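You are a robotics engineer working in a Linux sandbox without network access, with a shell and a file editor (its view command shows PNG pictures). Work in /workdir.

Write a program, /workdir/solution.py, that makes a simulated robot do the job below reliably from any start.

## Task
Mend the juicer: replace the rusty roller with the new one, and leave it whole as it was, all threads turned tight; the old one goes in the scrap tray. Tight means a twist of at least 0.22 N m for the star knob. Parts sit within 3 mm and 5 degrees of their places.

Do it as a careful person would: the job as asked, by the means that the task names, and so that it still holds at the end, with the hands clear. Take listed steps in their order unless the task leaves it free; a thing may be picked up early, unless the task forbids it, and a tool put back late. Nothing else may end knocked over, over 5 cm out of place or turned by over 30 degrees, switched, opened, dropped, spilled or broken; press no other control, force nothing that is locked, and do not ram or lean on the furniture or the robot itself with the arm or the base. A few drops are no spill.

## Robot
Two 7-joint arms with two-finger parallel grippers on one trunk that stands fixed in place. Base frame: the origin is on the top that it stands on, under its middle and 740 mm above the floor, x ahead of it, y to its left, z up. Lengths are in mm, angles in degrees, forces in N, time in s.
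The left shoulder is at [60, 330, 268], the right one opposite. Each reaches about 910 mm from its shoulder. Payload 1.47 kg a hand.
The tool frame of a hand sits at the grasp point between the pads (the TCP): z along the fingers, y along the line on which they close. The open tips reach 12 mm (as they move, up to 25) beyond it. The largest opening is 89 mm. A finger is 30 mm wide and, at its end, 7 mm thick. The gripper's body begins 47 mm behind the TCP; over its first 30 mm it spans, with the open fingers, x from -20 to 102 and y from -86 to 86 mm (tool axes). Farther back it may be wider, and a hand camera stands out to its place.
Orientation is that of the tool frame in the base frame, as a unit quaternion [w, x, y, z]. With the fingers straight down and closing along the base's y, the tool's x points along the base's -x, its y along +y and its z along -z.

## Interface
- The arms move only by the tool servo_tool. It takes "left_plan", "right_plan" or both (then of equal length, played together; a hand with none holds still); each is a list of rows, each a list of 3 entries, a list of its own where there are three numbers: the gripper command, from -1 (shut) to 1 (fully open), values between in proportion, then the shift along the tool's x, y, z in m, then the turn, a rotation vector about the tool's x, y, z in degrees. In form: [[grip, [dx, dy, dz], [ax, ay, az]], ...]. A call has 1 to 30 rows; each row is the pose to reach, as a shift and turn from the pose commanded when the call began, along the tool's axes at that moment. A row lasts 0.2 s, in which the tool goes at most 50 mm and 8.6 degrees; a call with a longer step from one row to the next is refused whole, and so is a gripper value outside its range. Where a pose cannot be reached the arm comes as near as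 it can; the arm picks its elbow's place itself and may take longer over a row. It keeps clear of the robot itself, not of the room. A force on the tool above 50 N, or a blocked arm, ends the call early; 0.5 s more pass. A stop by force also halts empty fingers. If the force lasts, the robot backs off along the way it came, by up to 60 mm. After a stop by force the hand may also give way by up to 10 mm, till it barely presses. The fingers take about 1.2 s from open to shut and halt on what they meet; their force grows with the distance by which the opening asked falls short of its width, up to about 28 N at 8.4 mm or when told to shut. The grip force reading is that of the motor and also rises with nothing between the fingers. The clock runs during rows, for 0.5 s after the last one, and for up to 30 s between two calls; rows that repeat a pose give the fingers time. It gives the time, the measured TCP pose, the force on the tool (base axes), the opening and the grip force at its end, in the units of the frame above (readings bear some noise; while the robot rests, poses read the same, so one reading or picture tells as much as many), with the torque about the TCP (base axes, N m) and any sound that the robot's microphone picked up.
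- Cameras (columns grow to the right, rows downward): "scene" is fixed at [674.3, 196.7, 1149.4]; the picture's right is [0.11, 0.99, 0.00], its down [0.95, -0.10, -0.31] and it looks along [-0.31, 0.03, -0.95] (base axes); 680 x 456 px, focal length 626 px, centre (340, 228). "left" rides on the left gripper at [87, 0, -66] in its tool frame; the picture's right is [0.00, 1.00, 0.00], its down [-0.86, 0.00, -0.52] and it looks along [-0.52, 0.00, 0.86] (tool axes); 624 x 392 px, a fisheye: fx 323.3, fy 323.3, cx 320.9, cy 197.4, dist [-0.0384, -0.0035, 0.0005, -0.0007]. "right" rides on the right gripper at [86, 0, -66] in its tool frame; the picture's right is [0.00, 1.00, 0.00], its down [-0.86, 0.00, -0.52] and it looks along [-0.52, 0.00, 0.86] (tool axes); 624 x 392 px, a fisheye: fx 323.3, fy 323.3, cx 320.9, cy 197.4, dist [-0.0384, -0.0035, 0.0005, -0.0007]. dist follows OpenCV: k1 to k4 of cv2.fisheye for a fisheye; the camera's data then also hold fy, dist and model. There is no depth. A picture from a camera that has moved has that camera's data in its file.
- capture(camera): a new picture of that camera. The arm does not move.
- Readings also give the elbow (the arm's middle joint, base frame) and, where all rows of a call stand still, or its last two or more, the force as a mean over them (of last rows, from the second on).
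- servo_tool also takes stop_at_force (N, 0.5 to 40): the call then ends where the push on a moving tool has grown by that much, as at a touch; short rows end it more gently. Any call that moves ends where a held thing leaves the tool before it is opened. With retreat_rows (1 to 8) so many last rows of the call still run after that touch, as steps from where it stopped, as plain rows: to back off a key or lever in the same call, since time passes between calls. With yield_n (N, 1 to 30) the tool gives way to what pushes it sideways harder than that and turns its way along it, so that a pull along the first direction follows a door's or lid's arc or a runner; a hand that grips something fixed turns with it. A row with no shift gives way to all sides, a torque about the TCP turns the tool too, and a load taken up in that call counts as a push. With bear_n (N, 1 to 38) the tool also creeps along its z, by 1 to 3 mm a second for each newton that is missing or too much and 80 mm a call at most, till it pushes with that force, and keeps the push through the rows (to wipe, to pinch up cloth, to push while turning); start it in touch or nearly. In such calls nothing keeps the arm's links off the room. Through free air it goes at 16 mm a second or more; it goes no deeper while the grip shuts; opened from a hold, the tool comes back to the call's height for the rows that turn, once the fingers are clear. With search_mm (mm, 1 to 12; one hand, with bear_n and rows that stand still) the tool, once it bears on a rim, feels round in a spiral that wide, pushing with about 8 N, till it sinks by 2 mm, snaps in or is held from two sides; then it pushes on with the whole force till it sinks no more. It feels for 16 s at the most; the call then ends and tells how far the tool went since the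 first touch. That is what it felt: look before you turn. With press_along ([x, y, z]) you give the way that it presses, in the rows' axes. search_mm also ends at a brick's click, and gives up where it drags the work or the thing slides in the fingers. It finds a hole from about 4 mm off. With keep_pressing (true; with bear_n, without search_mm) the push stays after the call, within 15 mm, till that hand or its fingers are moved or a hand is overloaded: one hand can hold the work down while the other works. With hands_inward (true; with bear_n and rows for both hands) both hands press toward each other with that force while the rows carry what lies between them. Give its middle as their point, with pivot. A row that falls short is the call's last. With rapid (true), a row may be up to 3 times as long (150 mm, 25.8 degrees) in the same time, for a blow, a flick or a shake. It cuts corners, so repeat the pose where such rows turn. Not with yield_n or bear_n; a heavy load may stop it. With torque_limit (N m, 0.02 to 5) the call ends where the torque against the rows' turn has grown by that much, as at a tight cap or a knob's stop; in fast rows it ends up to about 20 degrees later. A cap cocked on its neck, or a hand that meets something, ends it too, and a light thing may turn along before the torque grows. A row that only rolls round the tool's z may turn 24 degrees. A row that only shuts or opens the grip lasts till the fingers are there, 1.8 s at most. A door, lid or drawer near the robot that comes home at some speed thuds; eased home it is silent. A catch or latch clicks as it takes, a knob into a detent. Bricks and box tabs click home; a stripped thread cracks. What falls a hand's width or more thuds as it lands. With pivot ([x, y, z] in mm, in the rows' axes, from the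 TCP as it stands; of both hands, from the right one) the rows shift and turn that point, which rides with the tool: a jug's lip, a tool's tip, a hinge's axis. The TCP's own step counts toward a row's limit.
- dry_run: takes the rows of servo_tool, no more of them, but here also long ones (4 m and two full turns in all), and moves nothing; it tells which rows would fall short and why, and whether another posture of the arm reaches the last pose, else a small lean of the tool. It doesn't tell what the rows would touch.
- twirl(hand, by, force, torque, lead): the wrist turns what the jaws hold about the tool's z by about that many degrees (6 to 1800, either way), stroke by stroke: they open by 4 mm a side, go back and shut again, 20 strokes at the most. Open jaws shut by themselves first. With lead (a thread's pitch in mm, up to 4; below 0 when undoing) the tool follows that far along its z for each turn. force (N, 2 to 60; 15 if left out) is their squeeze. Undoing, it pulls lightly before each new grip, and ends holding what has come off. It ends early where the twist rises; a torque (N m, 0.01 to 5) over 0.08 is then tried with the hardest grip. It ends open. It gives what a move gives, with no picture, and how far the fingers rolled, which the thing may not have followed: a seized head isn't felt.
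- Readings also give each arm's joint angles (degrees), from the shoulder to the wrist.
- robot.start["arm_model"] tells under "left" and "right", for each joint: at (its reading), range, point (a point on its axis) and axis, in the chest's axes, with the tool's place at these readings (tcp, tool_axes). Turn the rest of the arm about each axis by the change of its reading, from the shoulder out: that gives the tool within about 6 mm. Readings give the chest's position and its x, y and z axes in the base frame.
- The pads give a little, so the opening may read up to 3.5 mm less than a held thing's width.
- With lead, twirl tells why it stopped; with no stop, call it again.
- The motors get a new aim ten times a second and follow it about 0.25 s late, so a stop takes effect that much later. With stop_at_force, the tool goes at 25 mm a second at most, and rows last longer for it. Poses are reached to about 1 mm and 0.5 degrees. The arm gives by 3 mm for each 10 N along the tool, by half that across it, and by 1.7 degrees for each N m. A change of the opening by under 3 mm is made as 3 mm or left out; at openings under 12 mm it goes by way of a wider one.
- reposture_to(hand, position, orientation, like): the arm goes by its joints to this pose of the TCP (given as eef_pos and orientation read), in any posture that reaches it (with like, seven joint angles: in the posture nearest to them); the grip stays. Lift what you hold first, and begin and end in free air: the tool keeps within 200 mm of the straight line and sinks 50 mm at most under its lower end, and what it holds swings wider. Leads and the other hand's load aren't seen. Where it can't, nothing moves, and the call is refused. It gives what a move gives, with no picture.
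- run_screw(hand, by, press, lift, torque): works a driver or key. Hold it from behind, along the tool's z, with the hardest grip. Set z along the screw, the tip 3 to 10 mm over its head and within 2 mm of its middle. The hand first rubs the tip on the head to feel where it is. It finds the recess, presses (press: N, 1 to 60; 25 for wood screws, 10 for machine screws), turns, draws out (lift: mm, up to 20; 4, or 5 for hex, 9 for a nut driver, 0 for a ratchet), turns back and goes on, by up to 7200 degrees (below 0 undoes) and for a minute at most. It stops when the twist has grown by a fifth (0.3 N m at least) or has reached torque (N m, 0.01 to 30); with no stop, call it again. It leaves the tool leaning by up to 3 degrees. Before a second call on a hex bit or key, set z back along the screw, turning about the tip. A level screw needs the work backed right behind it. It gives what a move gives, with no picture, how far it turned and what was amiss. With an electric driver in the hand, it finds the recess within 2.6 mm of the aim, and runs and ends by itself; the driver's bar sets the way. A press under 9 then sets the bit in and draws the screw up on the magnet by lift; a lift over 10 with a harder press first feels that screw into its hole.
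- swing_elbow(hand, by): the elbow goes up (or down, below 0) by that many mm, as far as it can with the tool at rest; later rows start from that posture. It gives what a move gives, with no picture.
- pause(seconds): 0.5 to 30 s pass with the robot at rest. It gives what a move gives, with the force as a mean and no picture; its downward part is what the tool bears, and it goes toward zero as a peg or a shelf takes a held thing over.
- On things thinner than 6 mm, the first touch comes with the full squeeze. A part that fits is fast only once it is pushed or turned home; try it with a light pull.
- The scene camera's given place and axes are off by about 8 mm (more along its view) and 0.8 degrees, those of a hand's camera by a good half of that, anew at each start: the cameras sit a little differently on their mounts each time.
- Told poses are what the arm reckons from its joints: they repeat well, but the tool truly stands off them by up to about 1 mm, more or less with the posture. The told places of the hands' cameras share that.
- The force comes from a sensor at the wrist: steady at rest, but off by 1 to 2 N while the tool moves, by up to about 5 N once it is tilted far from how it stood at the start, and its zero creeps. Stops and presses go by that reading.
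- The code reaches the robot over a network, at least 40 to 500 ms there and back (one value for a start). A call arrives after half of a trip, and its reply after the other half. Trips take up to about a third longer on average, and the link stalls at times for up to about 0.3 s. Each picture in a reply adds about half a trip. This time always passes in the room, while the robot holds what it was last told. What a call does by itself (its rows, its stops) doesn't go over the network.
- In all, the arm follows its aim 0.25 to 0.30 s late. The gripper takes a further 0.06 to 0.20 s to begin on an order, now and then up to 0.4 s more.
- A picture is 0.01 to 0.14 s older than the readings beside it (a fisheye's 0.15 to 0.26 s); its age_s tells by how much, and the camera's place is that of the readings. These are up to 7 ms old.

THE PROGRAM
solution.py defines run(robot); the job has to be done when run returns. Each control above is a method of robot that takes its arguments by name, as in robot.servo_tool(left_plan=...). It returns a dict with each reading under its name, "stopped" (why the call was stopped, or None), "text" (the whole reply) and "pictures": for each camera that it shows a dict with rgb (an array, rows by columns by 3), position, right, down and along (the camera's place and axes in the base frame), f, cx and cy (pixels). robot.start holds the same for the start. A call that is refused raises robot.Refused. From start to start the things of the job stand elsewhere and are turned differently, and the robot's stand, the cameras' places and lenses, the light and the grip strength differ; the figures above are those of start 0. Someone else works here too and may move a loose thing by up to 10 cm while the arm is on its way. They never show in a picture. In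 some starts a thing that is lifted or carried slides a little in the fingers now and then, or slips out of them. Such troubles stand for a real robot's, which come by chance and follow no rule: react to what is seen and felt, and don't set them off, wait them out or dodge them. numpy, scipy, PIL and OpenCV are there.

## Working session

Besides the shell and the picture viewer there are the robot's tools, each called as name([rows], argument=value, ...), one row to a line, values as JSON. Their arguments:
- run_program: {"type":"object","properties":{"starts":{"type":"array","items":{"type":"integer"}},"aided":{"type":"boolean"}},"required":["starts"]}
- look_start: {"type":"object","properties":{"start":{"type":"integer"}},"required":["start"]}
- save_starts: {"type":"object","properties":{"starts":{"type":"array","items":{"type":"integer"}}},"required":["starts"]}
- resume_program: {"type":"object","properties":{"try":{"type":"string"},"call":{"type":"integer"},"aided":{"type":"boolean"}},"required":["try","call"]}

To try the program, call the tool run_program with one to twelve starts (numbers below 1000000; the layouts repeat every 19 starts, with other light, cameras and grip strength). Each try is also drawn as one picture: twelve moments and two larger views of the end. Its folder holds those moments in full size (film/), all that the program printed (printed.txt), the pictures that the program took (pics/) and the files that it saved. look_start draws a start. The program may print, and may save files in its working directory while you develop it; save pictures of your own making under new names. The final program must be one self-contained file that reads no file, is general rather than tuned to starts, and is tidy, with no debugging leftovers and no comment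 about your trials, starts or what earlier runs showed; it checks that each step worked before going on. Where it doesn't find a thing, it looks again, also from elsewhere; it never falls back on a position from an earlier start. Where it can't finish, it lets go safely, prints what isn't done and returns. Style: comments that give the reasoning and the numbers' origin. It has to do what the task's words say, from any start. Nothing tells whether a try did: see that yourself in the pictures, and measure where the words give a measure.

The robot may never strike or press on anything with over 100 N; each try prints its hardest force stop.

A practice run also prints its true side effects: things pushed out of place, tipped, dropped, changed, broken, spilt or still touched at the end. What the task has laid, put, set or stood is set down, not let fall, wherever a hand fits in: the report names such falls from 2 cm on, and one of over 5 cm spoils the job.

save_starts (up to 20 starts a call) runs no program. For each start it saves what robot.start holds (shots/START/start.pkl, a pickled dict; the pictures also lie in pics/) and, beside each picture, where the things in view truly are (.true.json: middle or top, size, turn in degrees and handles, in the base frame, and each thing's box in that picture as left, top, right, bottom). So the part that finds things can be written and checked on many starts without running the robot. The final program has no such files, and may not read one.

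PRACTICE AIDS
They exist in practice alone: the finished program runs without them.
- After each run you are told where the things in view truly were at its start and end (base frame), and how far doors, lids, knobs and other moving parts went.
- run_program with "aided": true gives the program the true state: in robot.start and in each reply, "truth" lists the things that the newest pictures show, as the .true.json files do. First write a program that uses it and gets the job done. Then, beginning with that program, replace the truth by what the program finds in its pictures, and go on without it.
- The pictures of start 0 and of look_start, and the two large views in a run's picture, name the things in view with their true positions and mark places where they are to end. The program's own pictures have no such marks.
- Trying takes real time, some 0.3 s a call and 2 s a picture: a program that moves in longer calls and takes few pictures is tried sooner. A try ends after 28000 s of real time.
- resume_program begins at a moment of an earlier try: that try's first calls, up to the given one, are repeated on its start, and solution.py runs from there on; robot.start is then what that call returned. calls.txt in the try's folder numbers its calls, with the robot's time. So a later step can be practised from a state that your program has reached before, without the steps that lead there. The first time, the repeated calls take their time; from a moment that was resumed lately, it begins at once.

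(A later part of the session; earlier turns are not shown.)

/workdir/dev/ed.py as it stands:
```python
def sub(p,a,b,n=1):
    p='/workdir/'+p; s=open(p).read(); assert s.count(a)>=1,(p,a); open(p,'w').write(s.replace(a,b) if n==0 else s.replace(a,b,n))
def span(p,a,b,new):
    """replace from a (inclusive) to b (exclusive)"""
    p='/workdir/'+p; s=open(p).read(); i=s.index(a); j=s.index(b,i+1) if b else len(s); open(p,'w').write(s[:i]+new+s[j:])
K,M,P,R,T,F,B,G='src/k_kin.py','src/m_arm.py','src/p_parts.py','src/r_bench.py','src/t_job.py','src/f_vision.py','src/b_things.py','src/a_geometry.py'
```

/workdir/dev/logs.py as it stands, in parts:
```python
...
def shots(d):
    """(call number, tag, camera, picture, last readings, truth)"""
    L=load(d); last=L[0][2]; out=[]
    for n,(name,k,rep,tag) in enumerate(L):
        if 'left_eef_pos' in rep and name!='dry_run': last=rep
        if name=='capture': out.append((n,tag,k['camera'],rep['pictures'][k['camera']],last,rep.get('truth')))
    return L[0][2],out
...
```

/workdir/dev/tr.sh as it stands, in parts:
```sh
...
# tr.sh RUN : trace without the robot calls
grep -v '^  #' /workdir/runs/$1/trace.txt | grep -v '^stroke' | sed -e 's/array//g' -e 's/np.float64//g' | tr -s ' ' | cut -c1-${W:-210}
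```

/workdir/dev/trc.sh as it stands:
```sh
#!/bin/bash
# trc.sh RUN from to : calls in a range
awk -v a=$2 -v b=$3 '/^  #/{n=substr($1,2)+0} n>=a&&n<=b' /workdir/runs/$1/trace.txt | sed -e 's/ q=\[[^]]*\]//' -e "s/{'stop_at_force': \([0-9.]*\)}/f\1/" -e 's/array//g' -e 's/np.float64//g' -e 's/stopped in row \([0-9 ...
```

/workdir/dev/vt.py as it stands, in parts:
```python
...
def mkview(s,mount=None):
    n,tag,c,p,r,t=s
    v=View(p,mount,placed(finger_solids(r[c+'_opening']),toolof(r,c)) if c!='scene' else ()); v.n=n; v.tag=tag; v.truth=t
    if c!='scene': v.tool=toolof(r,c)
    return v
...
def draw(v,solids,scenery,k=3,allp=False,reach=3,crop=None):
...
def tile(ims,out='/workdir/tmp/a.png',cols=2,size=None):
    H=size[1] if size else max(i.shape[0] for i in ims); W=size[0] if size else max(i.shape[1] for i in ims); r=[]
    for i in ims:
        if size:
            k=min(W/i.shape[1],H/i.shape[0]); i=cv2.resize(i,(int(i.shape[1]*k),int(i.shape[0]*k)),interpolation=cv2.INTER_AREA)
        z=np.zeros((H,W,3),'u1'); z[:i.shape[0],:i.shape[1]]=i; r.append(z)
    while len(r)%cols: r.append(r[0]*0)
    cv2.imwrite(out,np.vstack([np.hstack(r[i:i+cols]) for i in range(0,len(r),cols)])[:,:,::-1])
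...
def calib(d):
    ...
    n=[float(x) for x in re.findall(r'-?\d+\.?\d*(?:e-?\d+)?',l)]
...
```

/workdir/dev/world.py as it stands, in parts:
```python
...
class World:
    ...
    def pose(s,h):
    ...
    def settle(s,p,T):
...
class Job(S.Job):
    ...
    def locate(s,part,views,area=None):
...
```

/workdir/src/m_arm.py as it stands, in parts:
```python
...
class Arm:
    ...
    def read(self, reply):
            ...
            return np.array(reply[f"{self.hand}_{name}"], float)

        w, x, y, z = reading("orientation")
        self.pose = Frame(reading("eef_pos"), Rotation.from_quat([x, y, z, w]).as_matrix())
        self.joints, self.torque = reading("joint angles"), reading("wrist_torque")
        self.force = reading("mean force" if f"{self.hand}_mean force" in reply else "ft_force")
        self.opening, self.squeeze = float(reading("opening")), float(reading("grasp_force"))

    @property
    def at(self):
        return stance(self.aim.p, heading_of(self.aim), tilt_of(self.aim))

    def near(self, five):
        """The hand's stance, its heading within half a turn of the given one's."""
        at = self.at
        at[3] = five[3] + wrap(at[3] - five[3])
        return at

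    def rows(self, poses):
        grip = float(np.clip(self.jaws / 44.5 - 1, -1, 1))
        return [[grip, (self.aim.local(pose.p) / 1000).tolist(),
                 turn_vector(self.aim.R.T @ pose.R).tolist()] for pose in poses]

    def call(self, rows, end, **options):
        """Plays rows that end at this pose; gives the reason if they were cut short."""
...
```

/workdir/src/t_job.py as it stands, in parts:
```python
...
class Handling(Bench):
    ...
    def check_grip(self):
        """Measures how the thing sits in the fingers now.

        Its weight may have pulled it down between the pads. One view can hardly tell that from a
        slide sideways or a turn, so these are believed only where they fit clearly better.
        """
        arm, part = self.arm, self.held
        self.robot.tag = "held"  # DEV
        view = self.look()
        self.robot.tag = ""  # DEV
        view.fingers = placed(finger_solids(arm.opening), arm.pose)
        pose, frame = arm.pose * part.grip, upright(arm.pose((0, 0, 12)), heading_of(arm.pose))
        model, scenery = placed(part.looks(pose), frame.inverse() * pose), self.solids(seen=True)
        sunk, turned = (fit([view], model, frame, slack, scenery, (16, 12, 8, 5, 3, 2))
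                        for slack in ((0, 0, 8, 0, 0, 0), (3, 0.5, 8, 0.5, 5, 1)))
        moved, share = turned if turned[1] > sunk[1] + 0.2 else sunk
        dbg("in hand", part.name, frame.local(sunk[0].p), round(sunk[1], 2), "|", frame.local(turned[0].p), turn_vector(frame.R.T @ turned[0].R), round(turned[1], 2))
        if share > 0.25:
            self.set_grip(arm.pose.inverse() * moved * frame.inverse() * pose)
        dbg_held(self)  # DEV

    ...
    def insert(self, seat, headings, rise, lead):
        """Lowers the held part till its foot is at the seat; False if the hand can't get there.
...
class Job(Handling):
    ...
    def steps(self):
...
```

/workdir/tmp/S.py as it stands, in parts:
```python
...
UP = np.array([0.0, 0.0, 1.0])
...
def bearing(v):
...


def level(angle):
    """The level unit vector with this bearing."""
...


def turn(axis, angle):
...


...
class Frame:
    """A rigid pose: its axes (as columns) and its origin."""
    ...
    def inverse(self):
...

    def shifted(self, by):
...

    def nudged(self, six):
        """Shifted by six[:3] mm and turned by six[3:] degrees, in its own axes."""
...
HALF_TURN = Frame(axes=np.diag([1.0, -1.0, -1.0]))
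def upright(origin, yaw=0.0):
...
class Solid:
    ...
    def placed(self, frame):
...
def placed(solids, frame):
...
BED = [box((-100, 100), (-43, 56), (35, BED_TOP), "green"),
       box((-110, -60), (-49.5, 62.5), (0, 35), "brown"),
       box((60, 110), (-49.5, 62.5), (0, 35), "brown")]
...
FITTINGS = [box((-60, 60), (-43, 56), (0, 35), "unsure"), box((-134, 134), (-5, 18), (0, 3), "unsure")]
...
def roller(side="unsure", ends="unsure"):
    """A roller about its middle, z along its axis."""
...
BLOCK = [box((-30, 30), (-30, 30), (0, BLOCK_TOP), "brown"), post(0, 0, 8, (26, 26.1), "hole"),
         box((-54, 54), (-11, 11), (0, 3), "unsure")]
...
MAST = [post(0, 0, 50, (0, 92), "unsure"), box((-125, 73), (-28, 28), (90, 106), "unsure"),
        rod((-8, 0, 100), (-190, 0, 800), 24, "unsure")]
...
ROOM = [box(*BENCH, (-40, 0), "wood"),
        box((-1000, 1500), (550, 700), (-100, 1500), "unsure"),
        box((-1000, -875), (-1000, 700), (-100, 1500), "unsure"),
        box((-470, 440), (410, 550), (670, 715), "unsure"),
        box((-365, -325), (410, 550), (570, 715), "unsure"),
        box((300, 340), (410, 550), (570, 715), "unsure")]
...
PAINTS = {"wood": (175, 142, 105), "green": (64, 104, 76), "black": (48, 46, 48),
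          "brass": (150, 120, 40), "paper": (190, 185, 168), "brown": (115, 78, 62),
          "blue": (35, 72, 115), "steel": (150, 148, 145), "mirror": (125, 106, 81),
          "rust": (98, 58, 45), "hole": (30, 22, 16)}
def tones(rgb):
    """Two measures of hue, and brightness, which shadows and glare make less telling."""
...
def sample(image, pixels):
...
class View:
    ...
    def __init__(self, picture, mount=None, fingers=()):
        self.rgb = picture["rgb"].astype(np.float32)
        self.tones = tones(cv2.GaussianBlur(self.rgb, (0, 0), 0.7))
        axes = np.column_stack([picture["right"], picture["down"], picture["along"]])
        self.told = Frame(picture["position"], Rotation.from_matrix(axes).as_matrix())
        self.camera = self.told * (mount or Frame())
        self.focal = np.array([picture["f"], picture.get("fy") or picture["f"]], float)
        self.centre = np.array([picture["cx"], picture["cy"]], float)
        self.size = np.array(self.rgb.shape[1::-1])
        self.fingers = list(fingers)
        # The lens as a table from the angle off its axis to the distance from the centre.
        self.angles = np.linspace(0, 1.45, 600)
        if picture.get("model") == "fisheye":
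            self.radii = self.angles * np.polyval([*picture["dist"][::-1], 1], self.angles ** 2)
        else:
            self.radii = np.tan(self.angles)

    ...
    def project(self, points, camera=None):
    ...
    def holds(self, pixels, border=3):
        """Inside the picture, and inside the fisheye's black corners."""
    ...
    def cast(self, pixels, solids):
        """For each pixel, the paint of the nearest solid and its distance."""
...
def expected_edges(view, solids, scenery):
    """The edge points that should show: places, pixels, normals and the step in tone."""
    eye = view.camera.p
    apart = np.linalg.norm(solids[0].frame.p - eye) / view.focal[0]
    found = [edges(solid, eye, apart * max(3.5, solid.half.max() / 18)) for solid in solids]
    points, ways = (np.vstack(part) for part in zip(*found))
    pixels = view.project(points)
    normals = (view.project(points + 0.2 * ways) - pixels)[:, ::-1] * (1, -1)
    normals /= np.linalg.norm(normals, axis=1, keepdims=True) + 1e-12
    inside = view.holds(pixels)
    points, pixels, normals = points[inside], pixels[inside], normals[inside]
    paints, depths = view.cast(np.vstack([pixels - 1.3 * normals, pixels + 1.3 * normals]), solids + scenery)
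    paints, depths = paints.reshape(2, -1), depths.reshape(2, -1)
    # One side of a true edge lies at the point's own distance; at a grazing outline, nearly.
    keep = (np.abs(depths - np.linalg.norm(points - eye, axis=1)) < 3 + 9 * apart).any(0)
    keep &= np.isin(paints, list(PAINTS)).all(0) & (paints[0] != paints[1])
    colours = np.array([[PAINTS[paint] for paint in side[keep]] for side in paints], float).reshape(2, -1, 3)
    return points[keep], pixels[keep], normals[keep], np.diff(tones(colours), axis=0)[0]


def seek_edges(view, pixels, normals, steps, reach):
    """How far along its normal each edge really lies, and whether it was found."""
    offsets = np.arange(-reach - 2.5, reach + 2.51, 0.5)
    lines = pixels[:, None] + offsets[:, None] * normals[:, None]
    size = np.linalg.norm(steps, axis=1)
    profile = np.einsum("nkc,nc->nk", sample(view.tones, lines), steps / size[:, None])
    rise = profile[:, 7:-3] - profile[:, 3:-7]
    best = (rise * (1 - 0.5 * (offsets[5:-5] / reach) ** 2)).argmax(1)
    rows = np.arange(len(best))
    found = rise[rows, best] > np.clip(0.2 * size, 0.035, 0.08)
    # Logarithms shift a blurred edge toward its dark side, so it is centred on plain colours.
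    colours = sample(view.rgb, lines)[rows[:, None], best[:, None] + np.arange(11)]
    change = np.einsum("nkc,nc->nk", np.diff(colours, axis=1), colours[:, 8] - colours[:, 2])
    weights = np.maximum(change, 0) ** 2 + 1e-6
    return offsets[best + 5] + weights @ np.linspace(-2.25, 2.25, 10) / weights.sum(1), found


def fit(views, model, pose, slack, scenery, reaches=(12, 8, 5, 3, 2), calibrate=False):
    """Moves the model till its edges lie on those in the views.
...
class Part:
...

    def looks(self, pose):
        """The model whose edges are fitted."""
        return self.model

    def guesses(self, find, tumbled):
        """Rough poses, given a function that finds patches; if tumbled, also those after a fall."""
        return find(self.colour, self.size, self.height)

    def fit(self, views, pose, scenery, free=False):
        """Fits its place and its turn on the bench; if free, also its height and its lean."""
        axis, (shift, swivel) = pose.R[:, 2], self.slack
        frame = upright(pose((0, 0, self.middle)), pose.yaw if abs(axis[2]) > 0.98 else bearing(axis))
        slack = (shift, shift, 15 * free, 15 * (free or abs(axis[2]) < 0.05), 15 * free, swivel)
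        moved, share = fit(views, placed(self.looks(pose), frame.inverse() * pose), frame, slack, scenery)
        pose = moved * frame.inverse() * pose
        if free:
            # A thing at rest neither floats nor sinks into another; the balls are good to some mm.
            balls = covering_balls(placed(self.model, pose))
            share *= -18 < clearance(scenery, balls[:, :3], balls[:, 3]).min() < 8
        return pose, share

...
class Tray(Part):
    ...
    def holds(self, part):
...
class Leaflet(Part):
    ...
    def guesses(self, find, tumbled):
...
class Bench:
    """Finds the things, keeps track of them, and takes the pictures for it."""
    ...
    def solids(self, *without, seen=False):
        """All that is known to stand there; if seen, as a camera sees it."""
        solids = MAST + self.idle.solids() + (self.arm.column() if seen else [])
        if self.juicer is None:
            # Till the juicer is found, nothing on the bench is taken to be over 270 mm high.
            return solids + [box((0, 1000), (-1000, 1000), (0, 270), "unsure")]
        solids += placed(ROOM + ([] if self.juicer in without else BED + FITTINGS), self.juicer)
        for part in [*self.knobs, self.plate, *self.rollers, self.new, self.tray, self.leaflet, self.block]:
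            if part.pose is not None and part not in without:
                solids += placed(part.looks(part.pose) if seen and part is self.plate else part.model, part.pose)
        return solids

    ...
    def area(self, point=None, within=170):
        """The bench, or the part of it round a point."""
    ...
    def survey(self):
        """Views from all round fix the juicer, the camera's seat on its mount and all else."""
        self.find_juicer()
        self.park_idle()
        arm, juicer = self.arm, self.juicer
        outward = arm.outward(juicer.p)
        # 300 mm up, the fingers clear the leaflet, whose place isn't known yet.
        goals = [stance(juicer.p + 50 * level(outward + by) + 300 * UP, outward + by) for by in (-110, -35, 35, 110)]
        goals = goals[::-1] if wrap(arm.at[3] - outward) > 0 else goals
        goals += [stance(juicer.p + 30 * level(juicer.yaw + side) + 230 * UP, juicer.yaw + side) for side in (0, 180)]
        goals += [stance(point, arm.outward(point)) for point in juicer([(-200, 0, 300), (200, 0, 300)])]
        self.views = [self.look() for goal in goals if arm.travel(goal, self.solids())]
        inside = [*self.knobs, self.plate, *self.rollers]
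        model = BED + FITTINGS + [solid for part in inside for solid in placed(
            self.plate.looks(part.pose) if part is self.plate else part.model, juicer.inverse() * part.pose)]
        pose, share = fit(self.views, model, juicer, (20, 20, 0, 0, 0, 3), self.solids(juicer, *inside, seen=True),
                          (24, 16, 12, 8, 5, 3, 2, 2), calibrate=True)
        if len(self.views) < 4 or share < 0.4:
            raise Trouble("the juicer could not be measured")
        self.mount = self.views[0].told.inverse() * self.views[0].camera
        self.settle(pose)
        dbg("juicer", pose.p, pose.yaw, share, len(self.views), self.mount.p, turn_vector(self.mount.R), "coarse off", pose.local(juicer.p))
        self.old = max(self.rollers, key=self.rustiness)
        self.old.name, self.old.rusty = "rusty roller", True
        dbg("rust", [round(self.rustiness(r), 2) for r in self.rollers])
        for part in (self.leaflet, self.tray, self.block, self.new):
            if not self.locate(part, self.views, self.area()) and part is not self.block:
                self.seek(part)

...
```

```bash
cd /workdir && cat > tmp/v1.py <<'EOF'
exec(open('/workdir/dev/vt.py').read())
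ims=[]
for run,ns in (('019_start7',(228,238,245,248)),('019_start17',(208,212,223,256))):
    st,SS=shots(run); J,mount=calib(run)
    t=[x for x in st['truth'] if x['name']=='roller' and x['centre'][2]<70][0]
    T=Frame(t['centre'],turn(UP,t['yaw'])@turn((1,0,0),t['tilt']))
    for s in SS:
        if s[0] in ns:
            v=mkview(s,mount); sc=placed(ROOM+BED,J)
            im=draw(v,placed(roller('mirror','mirror'),T),sc,k=3,crop=25); ims.append(im)
tile(ims,cols=4,size=(380,380))
EOF
python3 tmp/v1.py
```

```text
(no output)
```

View /workdir/tmp/a.png

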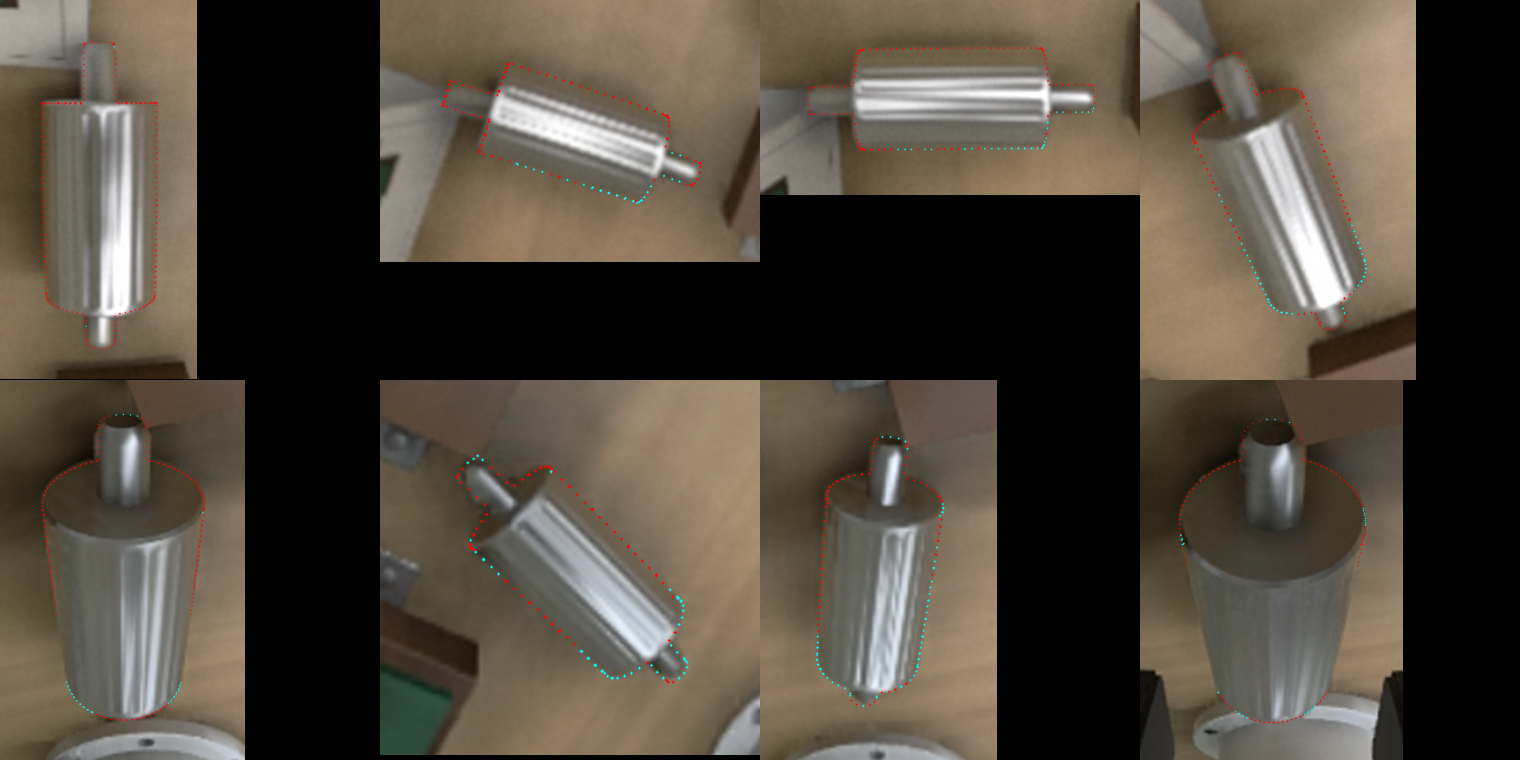

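```bash
cd /workdir && cat > tmp/v2.py <<'EOF'
exec(open('/workdir/dev/vt.py').read())
import pickle,os
data=[]
for run in ['019_start7','019_start17','019_start9','019_start5','016_start7','016_start3','016_start6','016_start0','014_start1','014_start2','013_start4']:
    st,SS=shots(run); J,mount=calib(run)
    for s in SS:
        if s[2]=='scene' or not s[5] or s[1]=='held': continue
        ts=[x for x in s[5] if x['name']=='roller' and 'centre' in x and x['centre'][2]<70]
        if not ts: continue
        t=ts[0]; T=Frame(t['centre'],turn(UP,t['yaw'])@turn((1,0,0),t['tilt'])); T=T if T.R[2,2]>=-0.01 else T*HALF_TURN
        v=mkview(s,mount); d=np.linalg.norm(v.camera.p-T.p)
        if d>420 or not v.holds(v.project(T.p)[None],25)[0]: continue
        sc=placed(ROOM+BED+FITTINGS+placed(BLOCK,Frame((220,20,0)))+placed(roller(),Frame((0,0,82))),J)+MAST
        if v.cast(v.project(T.p)[None],sc)[1][0]<d-10: continue
        data.append((run,s[0],v,T,sc,d))
print(len(data))
rng=np.random.default_rng(0)
def test(side,ends,sel,n=40):
    rng=np.random.default_rng(0); out=[]
    D=[x for x in data if sel(x)]; D=[D[i] for i in np.unique(np.linspace(0,len(D)-1,n).astype(int))]
    for run,n_,v,T,sc,d in D:
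        fr=upright(T.p,bearing(T.R[:,2])); mo=placed(roller(side,ends),fr.inverse()*T)
        g=fr.nudged(np.r_[rng.normal(0,3,2),0,0,0,rng.normal(0,4)*(T.R[2,2]<0.9)])
        p,sh=fit([v],mo,g,(10,10,0,0,0,12),sc); f=fr.shifted(70*level(rng.uniform(0,360))); pf,shf=fit([v],mo,f,(10,10,0,0,0,12),sc)
        out.append((sh,np.linalg.norm(p.p-T.p),shf))
    o=np.array(out); print(side,ends,PAINTS[side],len(o),'share',np.percentile(o[:,0],[0,10,50]),'err',np.percentile(o[:,1],[50,90,100]),'false',np.percentile(o[:,2],[50,90,100]))
if __name__=='__main__':
  for rgb in [(125,106,81),(150,142,125),(130,123,108),(115,108,92),(135,120,98),(120,106,85)]:
    PAINTS['x']=rgb
    print('lying   ',end=''); test('x','x',lambda x:x[3].R[2,2]<0.9)
    print('standing',end=''); test('x','steel',lambda x:x[3].R[2,2]>0.9)
EOF
python3 tmp/v2.py
```

```text
108
lying   x x (125, 106, 81) 40 share [0.   0.11 0.34] err [ 1.48 12.74 20.53] false [0.11 0.23 0.29]
standingx steel (125, 106, 81) 40 share [0.   0.4  0.65] err [0.88 2.8  4.65] false [0.   0.15 0.26]
lying   x x (150, 142, 125) 40 share [0.  0.1 0.4] err [ 2.66 10.47 14.87] false [0.08 0.19 0.34]
standingx steel (150, 142, 125) 40 share [0.   0.2  0.42] err [0.86 3.12 5.91] false [0.   0.14 0.24]
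lying   x x (130, 123, 108) 40 share [0.   0.1  0.37] err [ 2.36 10.27 24.01] false [0.05 0.24 0.33]
standingx steel (130, 123, 108) 40 share [0.   0.19 0.42] err [0.88 3.1  5.91] false [0.   0.14 0.24]
lying   x x (115, 108, 92) 40 share [0.   0.1  0.36] err [ 2.01 10.62 14.36] false [0.08 0.25 0.33]
standingx steel (115, 108, 92) 40 share [0.   0.22 0.45] err [0.95 3.12 5.91] false [0.   0.14 0.26]
lying   x x (135, 120, 98) 40 share [0.07 0.13 0.39] err [ 1.92 11.25 14.35] false [0.1  0.22 0.34]
standingx steel (135, 120, 98) 40 share [0.   0.3  0.46] err [0.92 3.1  5.91] false [0.   0.14 0.28]
lying   x x (120, 106, 85) 40 share [0.   0.11 0.39] err [ 1.71 10.91 14.34] false [0.1  0.23 0.33]
standingx steel (120, 106, 85) 40 share [0.   0.3  0.62] err [0.87 2.84 5.91] false [0.   0.12 0.24]
```

```bash
cd /workdir && cat > tmp/v3.py <<'EOF'
__name__='x'
exec(open('/workdir/tmp/v2.py').read())
PAINTS['x']=(150,142,125)
D=[x for x in data if x[3].R[2,2]<0.9]; res=[]
for run,n_,v,T,sc,d in D:
    fr=upright(T.p,bearing(T.R[:,2])); mo=placed(roller('x','x'),fr.inverse()*T)
    p,sh=fit([v],mo,fr.nudged([2,2,0,0,0,3]),(10,10,0,0,0,12),sc); res.append((np.linalg.norm(p.p-T.p),sh,run,n_,v,placed(mo,p),sc,placed(mo,fr)))
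res.sort(key=lambda r:-r[0]); print([(round(r[0],1),round(r[1],2),r[2][4:],r[3]) for r in res[:16]],len(res))
ims=[]
for r in res[:10]:
    v=r[4]; im=draw(v,r[7],r[6],k=3,crop=15)
    ims.append(im)
tile(ims,cols=5,size=(300,300))
EOF
python3 tmp/v3.py | sed 's/np.float64//g'
```

```text
108
[((22.3), (0.06), 'start5', 280), ((18.7), (0.06), 'start5', 62), ((14.8), (0.16), 'start5', 309), ((13.1), (0.25), 'start5', 44), ((12.6), (0.54), 'start7', 107), ((11.9), (0.54), 'start7', 75), ((11.2), 0.0, 'start5', 23), ((10.0), (0.21), 'start7', 255), ((9.8), (0.32), 'start17', 102), ((8.4), (0.33), 'start17', 235), ((7.8), (0.1), 'start5', 311), ((6.8), (0.28), 'start17', 53), ((6.2), (0.26), 'start7', 189), ((5.8), (0.47), 'start17', 104), ((5.6), (0.2), 'start7', 281), ((5.4), (0.28), 'start7', 241)] 59
```

View /workdir/tmp/a.png

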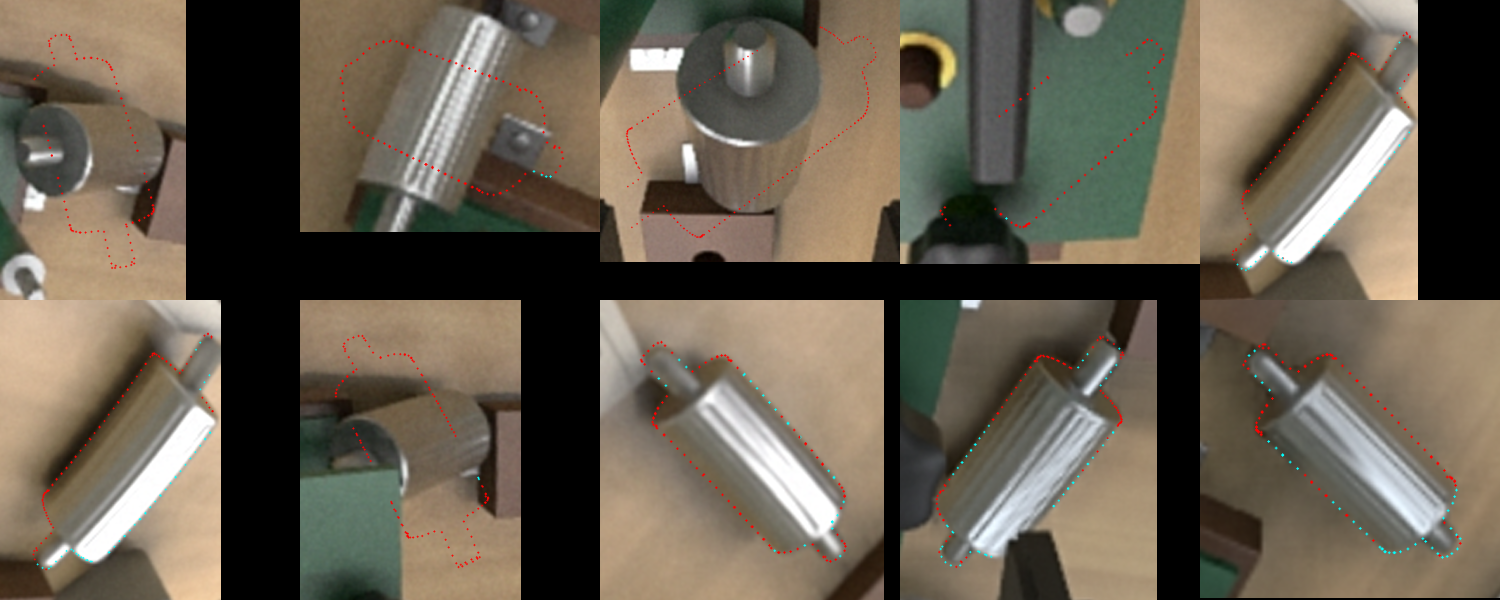

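```bash
cd /workdir && sed -i "s/T=T if T.R\[2,2\]>=-0.01 else T\*HALF_TURN/T=T if T.R[2,2]>=-0.01 else T*HALF_TURN\n        if 40<t['tilt']<60: T=pointing(T.p,J.R@(-0.80,0,0.60))/; s/+placed(roller(),Frame((0,0,82))),J)/+placed(roller(),Frame((0,0,82)))+(placed(PLATE,Frame((0,0,123))) if s[0]<150 else []),J)/" tmp/v2.py && cat > tmp/v4.py <<'EOF'
__name__='x'
exec(open('/workdir/tmp/v2.py').read())
old=seek_edges
def mk(thr,cap,bias,wl,soft):
  def se(view,pixels,normals,steps,reach):
    offsets=np.arange(-reach-2.5,reach+2.51,0.5)
    lines=pixels[:,None]+offsets[:,None]*normals[:,None]
    prof=sample(view.tones,lines)*(1,1,wl)
    near=prof[:,7:-3]-prof[:,3:-7]; far=prof[:,10:]-prof[:,:-10]
    rise=np.linalg.norm(near-soft*(far-near)/1.5,axis=-1)
    outward=np.sign(steps[:,2])[:,None]*offsets[5:-5]/reach   # the mirror is darker than most things
    pk=np.pad(rise,((0,0),(1,1)),'edge'); ispk=(rise>=pk[:,2:])&(rise>=pk[:,:-2])
    best=(np.minimum(rise,cap)*ispk*(1-0.5*(offsets[5:-5]/reach)**2+bias*outward)).argmax(1)
    rows=np.arange(len(best)); found=rise[rows,best]>thr
    colours = sample(view.rgb, lines)[rows[:, None], best[:, None] + np.arange(11)]
    change = np.einsum("nkc,nc->nk", np.diff(colours, axis=1), colours[:, 8] - colours[:, 2])
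    weights = np.maximum(change, 0) ** 2 + 1e-6
    return offsets[best + 5] + weights @ np.linspace(-2.25, 2.25, 10) / weights.sum(1), found
  return se
for args in [None,(0.03,0.06,0.3,1,0),(0.03,0.05,0.3,1,0.5),(0.03,0.05,0.6,1,0.5),(0.035,0.06,0.5,2,0.5),(0.025,0.04,0.5,1,1),(0.04,0.07,0.5,2,1)]:
    seek_edges=mk(*args) if args else old
    print(args)
    print('  lying   ',end=''); test('mirror','mirror',lambda x:x[3].R[2,2]<0.9)
    print('  standing',end=''); test('mirror','steel',lambda x:x[3].R[2,2]>0.9)
EOF
python3 tmp/v4.py | sed 's/mirror.*81)//'
```

```text
105
None
  lying    40 share [0.11 0.19 0.37] err [ 1.33 10.98 15.57] false [0.04 0.18 0.23]
  standing 40 share [0.   0.31 0.65] err [0.88 2.29 6.85] false [0.   0.14 0.41]
(0.03, 0.06, 0.3, 1, 0)
  lying    40 share [0.4  0.51 0.74] err [ 1.05  5.28 13.6 ] false [0.21 0.36 0.54]
  standing 40 share [0.51 0.64 0.78] err [0.91 1.95 3.11] false [0.08 0.3  0.55]
(0.03, 0.05, 0.3, 1, 0.5)
  lying    40 share [0.41 0.5  0.76] err [ 0.91  4.41 13.31] false [0.21 0.36 0.53]
  standing 40 share [0.   0.59 0.77] err [0.92 2.47 6.85] false [0.08 0.32 0.57]
(0.03, 0.05, 0.6, 1, 0.5)
  lying    40 share [0.29 0.46 0.71] err [ 0.95  6.72 13.46] false [0.18 0.34 0.58]
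  standing 40 share [0.   0.48 0.66] err [1.05 2.53 6.85] false [0.08 0.29 0.55]
(0.035, 0.06, 0.5, 2, 0.5)
  lying    40 share [0.34 0.46 0.75] err [ 0.93  8.96 13.57] false [0.2  0.37 0.43]
  standing 40 share [0.38 0.51 0.71] err [1.5  2.61 4.05] false [0.09 0.33 0.77]
(0.025, 0.04, 0.5, 1, 1)
  lying    40 share [0.31 0.45 0.72] err [ 0.93  9.76 13.86] false [0.21 0.36 0.76]
  standing 40 share [0.   0.48 0.65] err [1.56 2.62 6.85] false [0.09 0.36 0.52]
(0.04, 0.07, 0.5, 2, 1)
  lying    40 share [0.23 0.44 0.67] err [ 0.96  8.24 13.33] false [0.16 0.32 0.56]
  standing 40 share [0.   0.44 0.68] err [1.52 2.85 6.85] false [0.08 0.31 0.52]
```

```bash
cd /workdir && python3 - <<'EOF'
s=open('tmp/v4.py').read()
s=s[:s.index("for args in")]+'''
for args in [(0.03,0.06,0.3,1,0),(0.03,0.06,0.0,1,0),(0.03,0.06,0.15,1,0),(0.025,0.05,0.15,0.7,0),(0.035,0.08,0.15,1,0)]:
    seek_edges=mk(*args) if args else old
    print(args)
    print('  lying   ',end=''); test('mirror','mirror',lambda x:x[3].R[2,2]<0.9,60)
    print('  lying st',end=''); test('mirror','steel',lambda x:x[3].R[2,2]<0.9,60)
    print('  standing',end=''); test('mirror','steel',lambda x:x[3].R[2,2]>0.9)
g={}
for run,n_,v,T,sc,d in data: g.setdefault(run,[]).append(np.median(np.linalg.norm(v.tones[100:250,2:]-v.tones[100:250,:-2],axis=-1)))
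print({k:round(float(np.median(x)),4) for k,x in g.items()})
'''
open('tmp/v4.py','w').write(s)
EOF
python3 tmp/v4.py | sed 's/mirror.*81)//'
```

```text
105
(0.03, 0.06, 0.3, 1, 0)
  lying    57 share [0.4  0.59 0.78] err [ 0.96  4.23 13.6 ] false [0.24 0.37 0.5 ]
  lying st 57 share [0.36 0.56 0.75] err [ 0.85  3.52 13.6 ] false [0.21 0.32 0.5 ]
  standing 40 share [0.51 0.64 0.78] err [0.91 1.95 3.11] false [0.08 0.3  0.55]
(0.03, 0.06, 0.0, 1, 0)
  lying    57 share [0.35 0.59 0.8 ] err [0.94 3.52 6.99] false [0.22 0.37 0.52]
  lying st 57 share [0.35 0.69 0.78] err [0.96 2.22 4.15] false [0.21 0.37 0.52]
  standing 40 share [0.56 0.7  0.82] err [0.83 1.63 3.03] false [0.1  0.32 0.57]
(0.03, 0.06, 0.15, 1, 0)
  lying    57 share [0.54 0.63 0.79] err [ 0.92  3.76 13.53] false [0.24 0.37 0.53]
  lying st 57 share [0.35 0.68 0.78] err [0.92 3.55 4.95] false [0.2  0.34 0.53]
  standing 40 share [0.54 0.68 0.82] err [0.9  1.95 3.11] false [0.08 0.3  0.52]
(0.025, 0.05, 0.15, 0.7, 0)
  lying    57 share [0.52 0.64 0.76] err [0.94 3.49 5.97] false [0.25 0.38 0.57]
  lying st 57 share [0.44 0.65 0.76] err [0.93 3.52 5.18] false [0.21 0.35 0.57]
  standing 40 share [0.52 0.69 0.82] err [0.89 1.94 2.75] false [0.1  0.3  0.57]
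(0.035, 0.08, 0.15, 1, 0)
  lying    57 share [0.4  0.59 0.77] err [0.95 3.56 6.43] false [0.21 0.36 0.57]
  lying st 57 share [0.36 0.64 0.74] err [0.94 2.97 6.23] false [0.19 0.34 0.57]
  standing 40 share [0.   0.65 0.8 ] err [0.84 1.67 6.85] false [0.09 0.29 0.57]
{'019_start7': 0.0098, '019_start17': 0.0083, '019_start9': 0.0102, '019_start5': 0.015, '016_start7': 0.0095, '016_start3': 0.0103, '016_start6': 0.0131, '014_start1': 0.01, '014_start2': 0.0105, '013_start4': 0.0077}
```

```bash
cd /workdir && python3 - <<'EOF'
import sys; sys.path.insert(0,'dev')
from ed import *
sub(F,'''        axes = np.column_stack([picture["right"]''','''        self.grain = np.median(np.linalg.norm(self.tones[:, 2:] - self.tones[:, :-2], axis=-1))
        axes = np.column_stack([picture["right"]''')
sub(F,'''    return points[keep], pixels[keep], normals[keep], np.diff(tones(colours), axis=0)[0]
''','''    # Polished steel may look lighter or darker than what is beside it, so no step is foretold there.
    matt = ~np.isin(paints[:, keep], ("steel", "mirror")).any(0)
    return points[keep], pixels[keep], normals[keep], np.diff(tones(colours), axis=0)[0] * matt[:, None]
''')
span(F,"    size = np.linalg.norm(steps, axis=1)","    # Logarithms shift",'''    size, profile = np.linalg.norm(steps, axis=1, keepdims=True), sample(view.tones, lines)
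    change = profile[:, 7:-3] - profile[:, 3:-7]
    least = np.where(size > 0, np.clip(0.2 * size, 0.035, 0.08), max(0.028, 2.6 * view.grain))
    # Where no step is foretold, the nearest clear one is taken; highlights would be the strongest.
    strength = np.linalg.norm(change, axis=-1)
    clear = np.minimum(strength, 2 * least) * (strength == cv2.dilate(strength, np.ones((1, 3))))
    rise = np.where(size > 0, np.einsum("nkc,nc->nk", change, steps / (size + 1e-9)), clear)
    best = (rise * (1 - 0.5 * (offsets[5:-5] / reach) ** 2)).argmax(1)
    rows = np.arange(len(best))
    found = rise[rows, best] > least[:, 0]
''')
span(P,"    def looks(self, pose):\n        \"\"\"Polished","    def guesses(",'''    @property
    def sure(self):
        """Any step may pass for an edge of polished steel, so more of them are asked for."""
        return 0.3 if self.rusty else 0.5

    def looks(self):
        return roller("rust", "rust") if self.rusty else roller("mirror", "steel")

''')
sub(P,"def looks(self, pose):","def looks(self):",0)
sub(P,"self.looks(pose)","self.looks()",0)
sub(R,"part.looks(part.pose) if seen","part.looks() if seen")
sub(R,"self.plate.looks(part.pose)","part.looks()")
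sub(T,"part.looks(pose)","part.looks()")
sub(T,"if share > 0.25:","if share > part.sure:")
EOF
cat > tmp/v5.py <<'EOF'
exec(open('/workdir/dev/vt.py').read())
import pickle
LOGS=[]
def dbg(*a): LOGS.append(a)
def dbg_err(*a): return ''
for run in sys.argv[1:]:
    st,SS=shots(run); J,mount=calib(run)
    class Rb: start=st
    b=Bench(Rb); b.arm,b.idle=sorted(b.arms,key=lambda a:np.linalg.norm(a.foot-J.p)); b.settle(J)
    V=[s for s in SS if s[2]!='scene'][:8]; b.idle.read(V[-1][4]); b.views=[mkview(s,mount) for s in V]
    t=[x for s in V for x in s[5] if x['name']=='roller' and 'centre' in x and x['centre'][2]<70]
    out=run
    for part in (b.leaflet,b.tray,b.block,b.new):
        t0=time.time(); ok=b.locate(part,b.views,b.area()); out+=f" | {part.name[:5]} {LOGS[-1][4][:4 if part is b.new else 2]}"
    print(out,t and b.new.pose and (b.new.pose.p-t[0]['centre']).round(1),b.new.pose and b.new.pose.R[2,2].round(2),round(time.time()-t0),round(float(b.views[0].grain),3),flush=True)
EOF
(python3 tmp/v5.py 019_start{5,7,9,17} 016_start{0,3,6} > tmp/o1.txt 2>&1 & python3 tmp/v5.py 014_start{1,2,10,14} 013_start{4,13} 011_start{8,18} > tmp/o2.txt 2>&1; wait); cat tmp/o[12].txt
```

```text
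019_start5 | leafl [0.8, 0.8] | scrap [0.54, 0.35] | block [] | new r [0.62, 0.62, 0.56, 0.42] [ 0.2 -0.7  0.2] 0.58 7 0.014
019_start7 | leafl [0.73, 0.73] | scrap [0.68, 0.3] | block [0.74] | new r [0.71, 0.61, 0.6, 0.59] [-1.5 -0.2 -0. ] 0.0 7 0.011
019_start9 | leafl [0.84, 0.84] | scrap [0.59, 0.31] | block [0.74] | new r [0.79, 0.68, 0.68, 0.42] [0.1 0.7 0. ] 0.0 7 0.011
019_start17 | leafl [0.76, 0.61] | scrap [0.64, 0.31] | block [0.56] | new r [0.71, 0.63, 0.61, 0.42] [ 0.4 -0.1 -0. ] 0.0 7 0.009
016_start0 | leafl [0.89, 0.88] | scrap [0.54, 0.27] | block [0.91] | new r [0.92, 0.92, 0.77, 0.77] [0.3 0.1 0. ] 1.0 6 0.008
016_start3 | leafl [0.78, 0.7] | scrap [0.54, 0.22] | block [0.95] | new r [0.83, 0.71, 0.71, 0.34] [-0.9  0.2  0. ] 1.0 7 0.01
016_start6 | leafl [0.81, 0.6] | scrap [0.54, 0.33] | block [0.74] | new r [0.77, 0.7, 0.69, 0.37] [-0.5 -1.9  0. ] 1.0 6 0.015
014_start1 | leafl [0.8, 0.66] | scrap [0.69, 0.32] | block [0.8] | new r [0.9, 0.75, 0.75, 0.23] [-1.6 -0.5  0. ] 1.0 6 0.012
014_start2 | leafl [0.81, 0.8] | scrap [0.63, 0.34] | block [0.61] | new r [0.88, 0.75, 0.75, 0.25] [-0.4 -0.7  0. ] 1.0 6 0.013
014_start10 | leafl [0.81, 0.7] | scrap [0.58, 0.39] | block [0.8] | new r [0.92, 0.92, 0.78, 0.78] [ 0.8 -1.3  0. ] 1.0 6 0.011
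014_start14 | leafl [0.87, 0.87] | scrap [0.62, 0.36] | block [0.85] | new r [0.83, 0.71, 0.7, 0.39] [-0.8 -0.7  0. ] 1.0 7 0.013
013_start4 | leafl [0.81, 0.79] | scrap [0.55, 0.35] | block [0.81] | new r [0.86, 0.74, 0.73, 0.22] [0.2 0.3 0. ] 1.0 7 0.008
013_start13 | leafl [0.69, 0.69] | scrap [0.56, 0.29] | block [] | new r [0.87, 0.74, 0.74, 0.24] [-0.9 -1.   0. ] 1.0 7 0.011
Traceback (most recent call last):
  File "/workdir/tmp/v5.py", line 7, in <module>
    st,SS=shots(run); J,mount=calib(run)
                              ~~~~~^^^^^
  File "<string>", line 42, in calib
IndexError: list index out of range
```

```bash
cd /workdir && n=$(grep -B1 -m1 "TROUBLE something" runs/019_start9/trace.txt | head -1 | sed 's/ *#\([0-9]*\).*/\1/'); W=200 dev/trc.sh 019_start9 $((n-6)) $((n+42)) | grep -v "capture\|reposture" ; grep -B3 "TROUBLE the robot refused" runs/019_start9/trace.txt | cut -c1-400
```

```text
locate scrap tray 1 1 [0.83] (([-259.96, 20.54, 0. ]), ([0., 0., 1.]), -180.0) 2.9 
 #225 t=423.1 scrap/lay_in_tray/touch_down/feel r n=20 f4.0 p=[ 162. -151.3 96.1] h=-45.8 ti=17.8 F=[-0.3 0.1 -3.5] T=[-0.08 -0.02 0.01] op=43.2 gf=26.5 STOP 18: the force on 
tray touch 0.47827989377083213 [-45.73 18. ] 24
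 #226 t=427.8 scrap/lay_in_tray r n=20 f20 p=[ 124.5 -110.7 51.4] h=-45.6 ti=18.7 F=[-0.9 1.9 2.4] T=[-0.28 -0.23 0.04] op=43.2 gf=26.6
 #227 t=429.0 scrap/lay_in_tray r n=3 f20 p=[ 123.9 -110. 45.4] h=-45.7 ti=18.7 F=[ 0.8 -2.3 17.7] T=[-0.41 -0.2 -0.13] op=43.2 gf=26.9
swung [ 0.8 -2.3 17.7] [0.6 0.98 6.09]
 #228 t=431.1 scrap/lay_in_tray/let_go/grip r n=1 p=[ 123.8 -110.9 45.5] h=-45.7 ti=18.7 F=[-0.11 0.19 -0.91] T=[-0.08 -0.03 0.01] op=56.8 gf=0.1
 #229 t=435.3 lay_in_tray/let_go/lift/feel r n=18 f18.0 p=[ 124.1 -111.3 119.1] h=-45.7 ti=18.2 F=[ 0.16 -0.01 -0.7 ] T=[-0.06 -0.01 0. ] op=56.8 gf=0.1
TROUBLE something caught on the way up ['scrap', 'lay_in_tray', 'let_go', 'lift']
 #230 t=439.9 recover/feel r n=20 f25.0 p=[ 124.9 -111.9 219.2] h=-45.7 ti=18.2 F=[ 0.2 0.2 -0.5] T=[-0.08 0. 0.01] op=56.8 gf=0.1
 #231 t=442.4 recover/feel r n=9 f25.0 p=[ 124.3 -111.7 253.7] h=-45.7 ti=18.2 F=[-0.17 0.49 -0.31] T=[-0.13 -0.06 0. ] op=56.8 gf=0.1
 #237 t=447.9 find_tray/look_down_on/travel/move r n=5 p=[ 135.8 -112.4 254.1] h=-23.4 ti=12.8 F=[-0.1 0. 0. ] T=[-0.03 -0.01 0.01] op=56.8 gf=0.1
 #242 t=452.3 find_tray/look_down_on/travel/move r n=5 p=[ 148.1 -113.4 253.9] h=-1.5 ti=7.5 F=[ 0. 0. -0.3] T=[-0.02 0.01 0.01] op=56.8 gf=0.1
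 #247 t=457.2 find_tray/look_down_on/travel/move r n=7 p=[ 164.3 -115. 229.8] h=28.1 ti=0.0 F=[0.2 0. 0. ] T=[-0.02 0.04 0. ] op=56.8 gf=0.0
 #253 t=463.4 find_tray/look_down_on/travel/move r n=13 p=[ 133.8 -102.8 229.7] h=108.0 ti=0.1 F=[-0.1 -0.1 -0.3] T=[ 0. -0.01 0.01] op=56.8 gf=0.0
locate scrap tray 2 4 [0.6, 0.59, 0.5, 0.21] (([-258.33, 20. , 0. ]), ([0., 0., 1.]), 179.9) 1.7 
 #259 t=469.9 reach_for/go_above/travel/move r n=9 p=[ 151. -136. 118.] h=134.2 ti=-12.0 F=[ 0.2 0.1 -0.3] T=[-0.04 0.03 0.01] op=56.8 gf=0.1
locate rusty roller 1 4 [0.91, 0.53, 0.28, 0.1] (([-266.37, 18.78, 26. ]), ([-1. , 0.01, 0. ]), 89.3) 6.7 err [ 0.2 0.7 -0. ] rusty tilt 90
 #261 t=471.6 scrap/reach_for/feel r n=3 f15.0 p=[ 151. -135.9 118.1] h=134.2 ti=-12.0 F=[ 0.2 0.14 -0.25] T=[-0.03 0.04 0.01] op=56.8 gf=0.0
 #263 t=476.9 reach_for/go_above/travel/move r n=20 p=[148.9 -85.3 117.5] h=1.0 ti=-3.0 F=[ 0.3 -0.1 0.2] T=[0.01 0.05 0.01] op=56.8 gf=0.0
 #264 t=479.3 reach_for/go_above/travel/move r n=9 p=[ 125.6 -112.2 117.7] h=-45.6 ti=-0.2 F=[ 0.2 -0.2 0.1] T=[0.03 0.04 0.01] op=56.8 gf=0.0
locate rusty roller 1 5 [0.88, 0.67, 0.39, 0.16, 0.09] (([-265.36, 18.7 , 26. ]), ([-1. , 0.02, 0. ]), 89.2) 1.0 err [ 0.9 -0.1 -0. ] rusty tilt 90
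 #266 t=480.6 scrap/reach_for/descend/feel r n=10 f5.0 p=[ 125.6 -112.2 117.7] h=-45.6 ti=-0.2 F=[ 0.1 -0.2 0.1] T=[0.04 0.03 0. ] op=56.8 gf=0.1 SHORT
 #267 t=481.8 scrap/reach_for/feel r n=3 f15.0 p=[ 125.7 -112.1 117.7] h=-45.6 ti=-0.2 F=[ 0.17 -0.02 0.17] T=[-0.01 0.03 0. ] op=56.8 gf=0.0
 #269 t=485.7 seek/look_down_on/travel/move r n=16 p=[ 159.7 -115. 299.8] h=19.3 ti=-0.3 F=[0.3 0.1 0.1] T=[-0.02 0.05 0. ] op=56.8 gf=0.0
   held err [-0.27 -0.47 -0.6 ] tilt 90 slant -78.1
  #302  t=531.7 scrap/pick_up/lift/feel r n=10 {'stop_at_force': 18.0} p=[ 144.5 -132.9   76.9] h=134.2 ti=-11.9 F=[ 0.31  0.12 -5.2 ] T=[-0.08  0.    0.  ] op=42.8 gf=27.0 q=[ 48 -38  36 173  15  47 -69]
  #303 reposture_to t=532.9 scrap/lay_in_tray/travel/swing_elbow r n=0 {'position': [145.08612545071892, -132.40669588561207, 77.0613994764523], 'orientation': [0.09635324907082342, 0.3855667319184112, 0.9167399280082976, -0.04052469650217069], 'like': [40.79907552495981, -41.26120380433143, 44.61279410761011, 172.52448262036341, 23.485983751289726, 48.68480199196477, -75.51560715099237]} p=[ 145.
TROUBLE the robot refused an order (it found no way there; nothing moved) ['scrap', 'lay_in_tray', 'travel', 'swing_elbow', 'order']
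```

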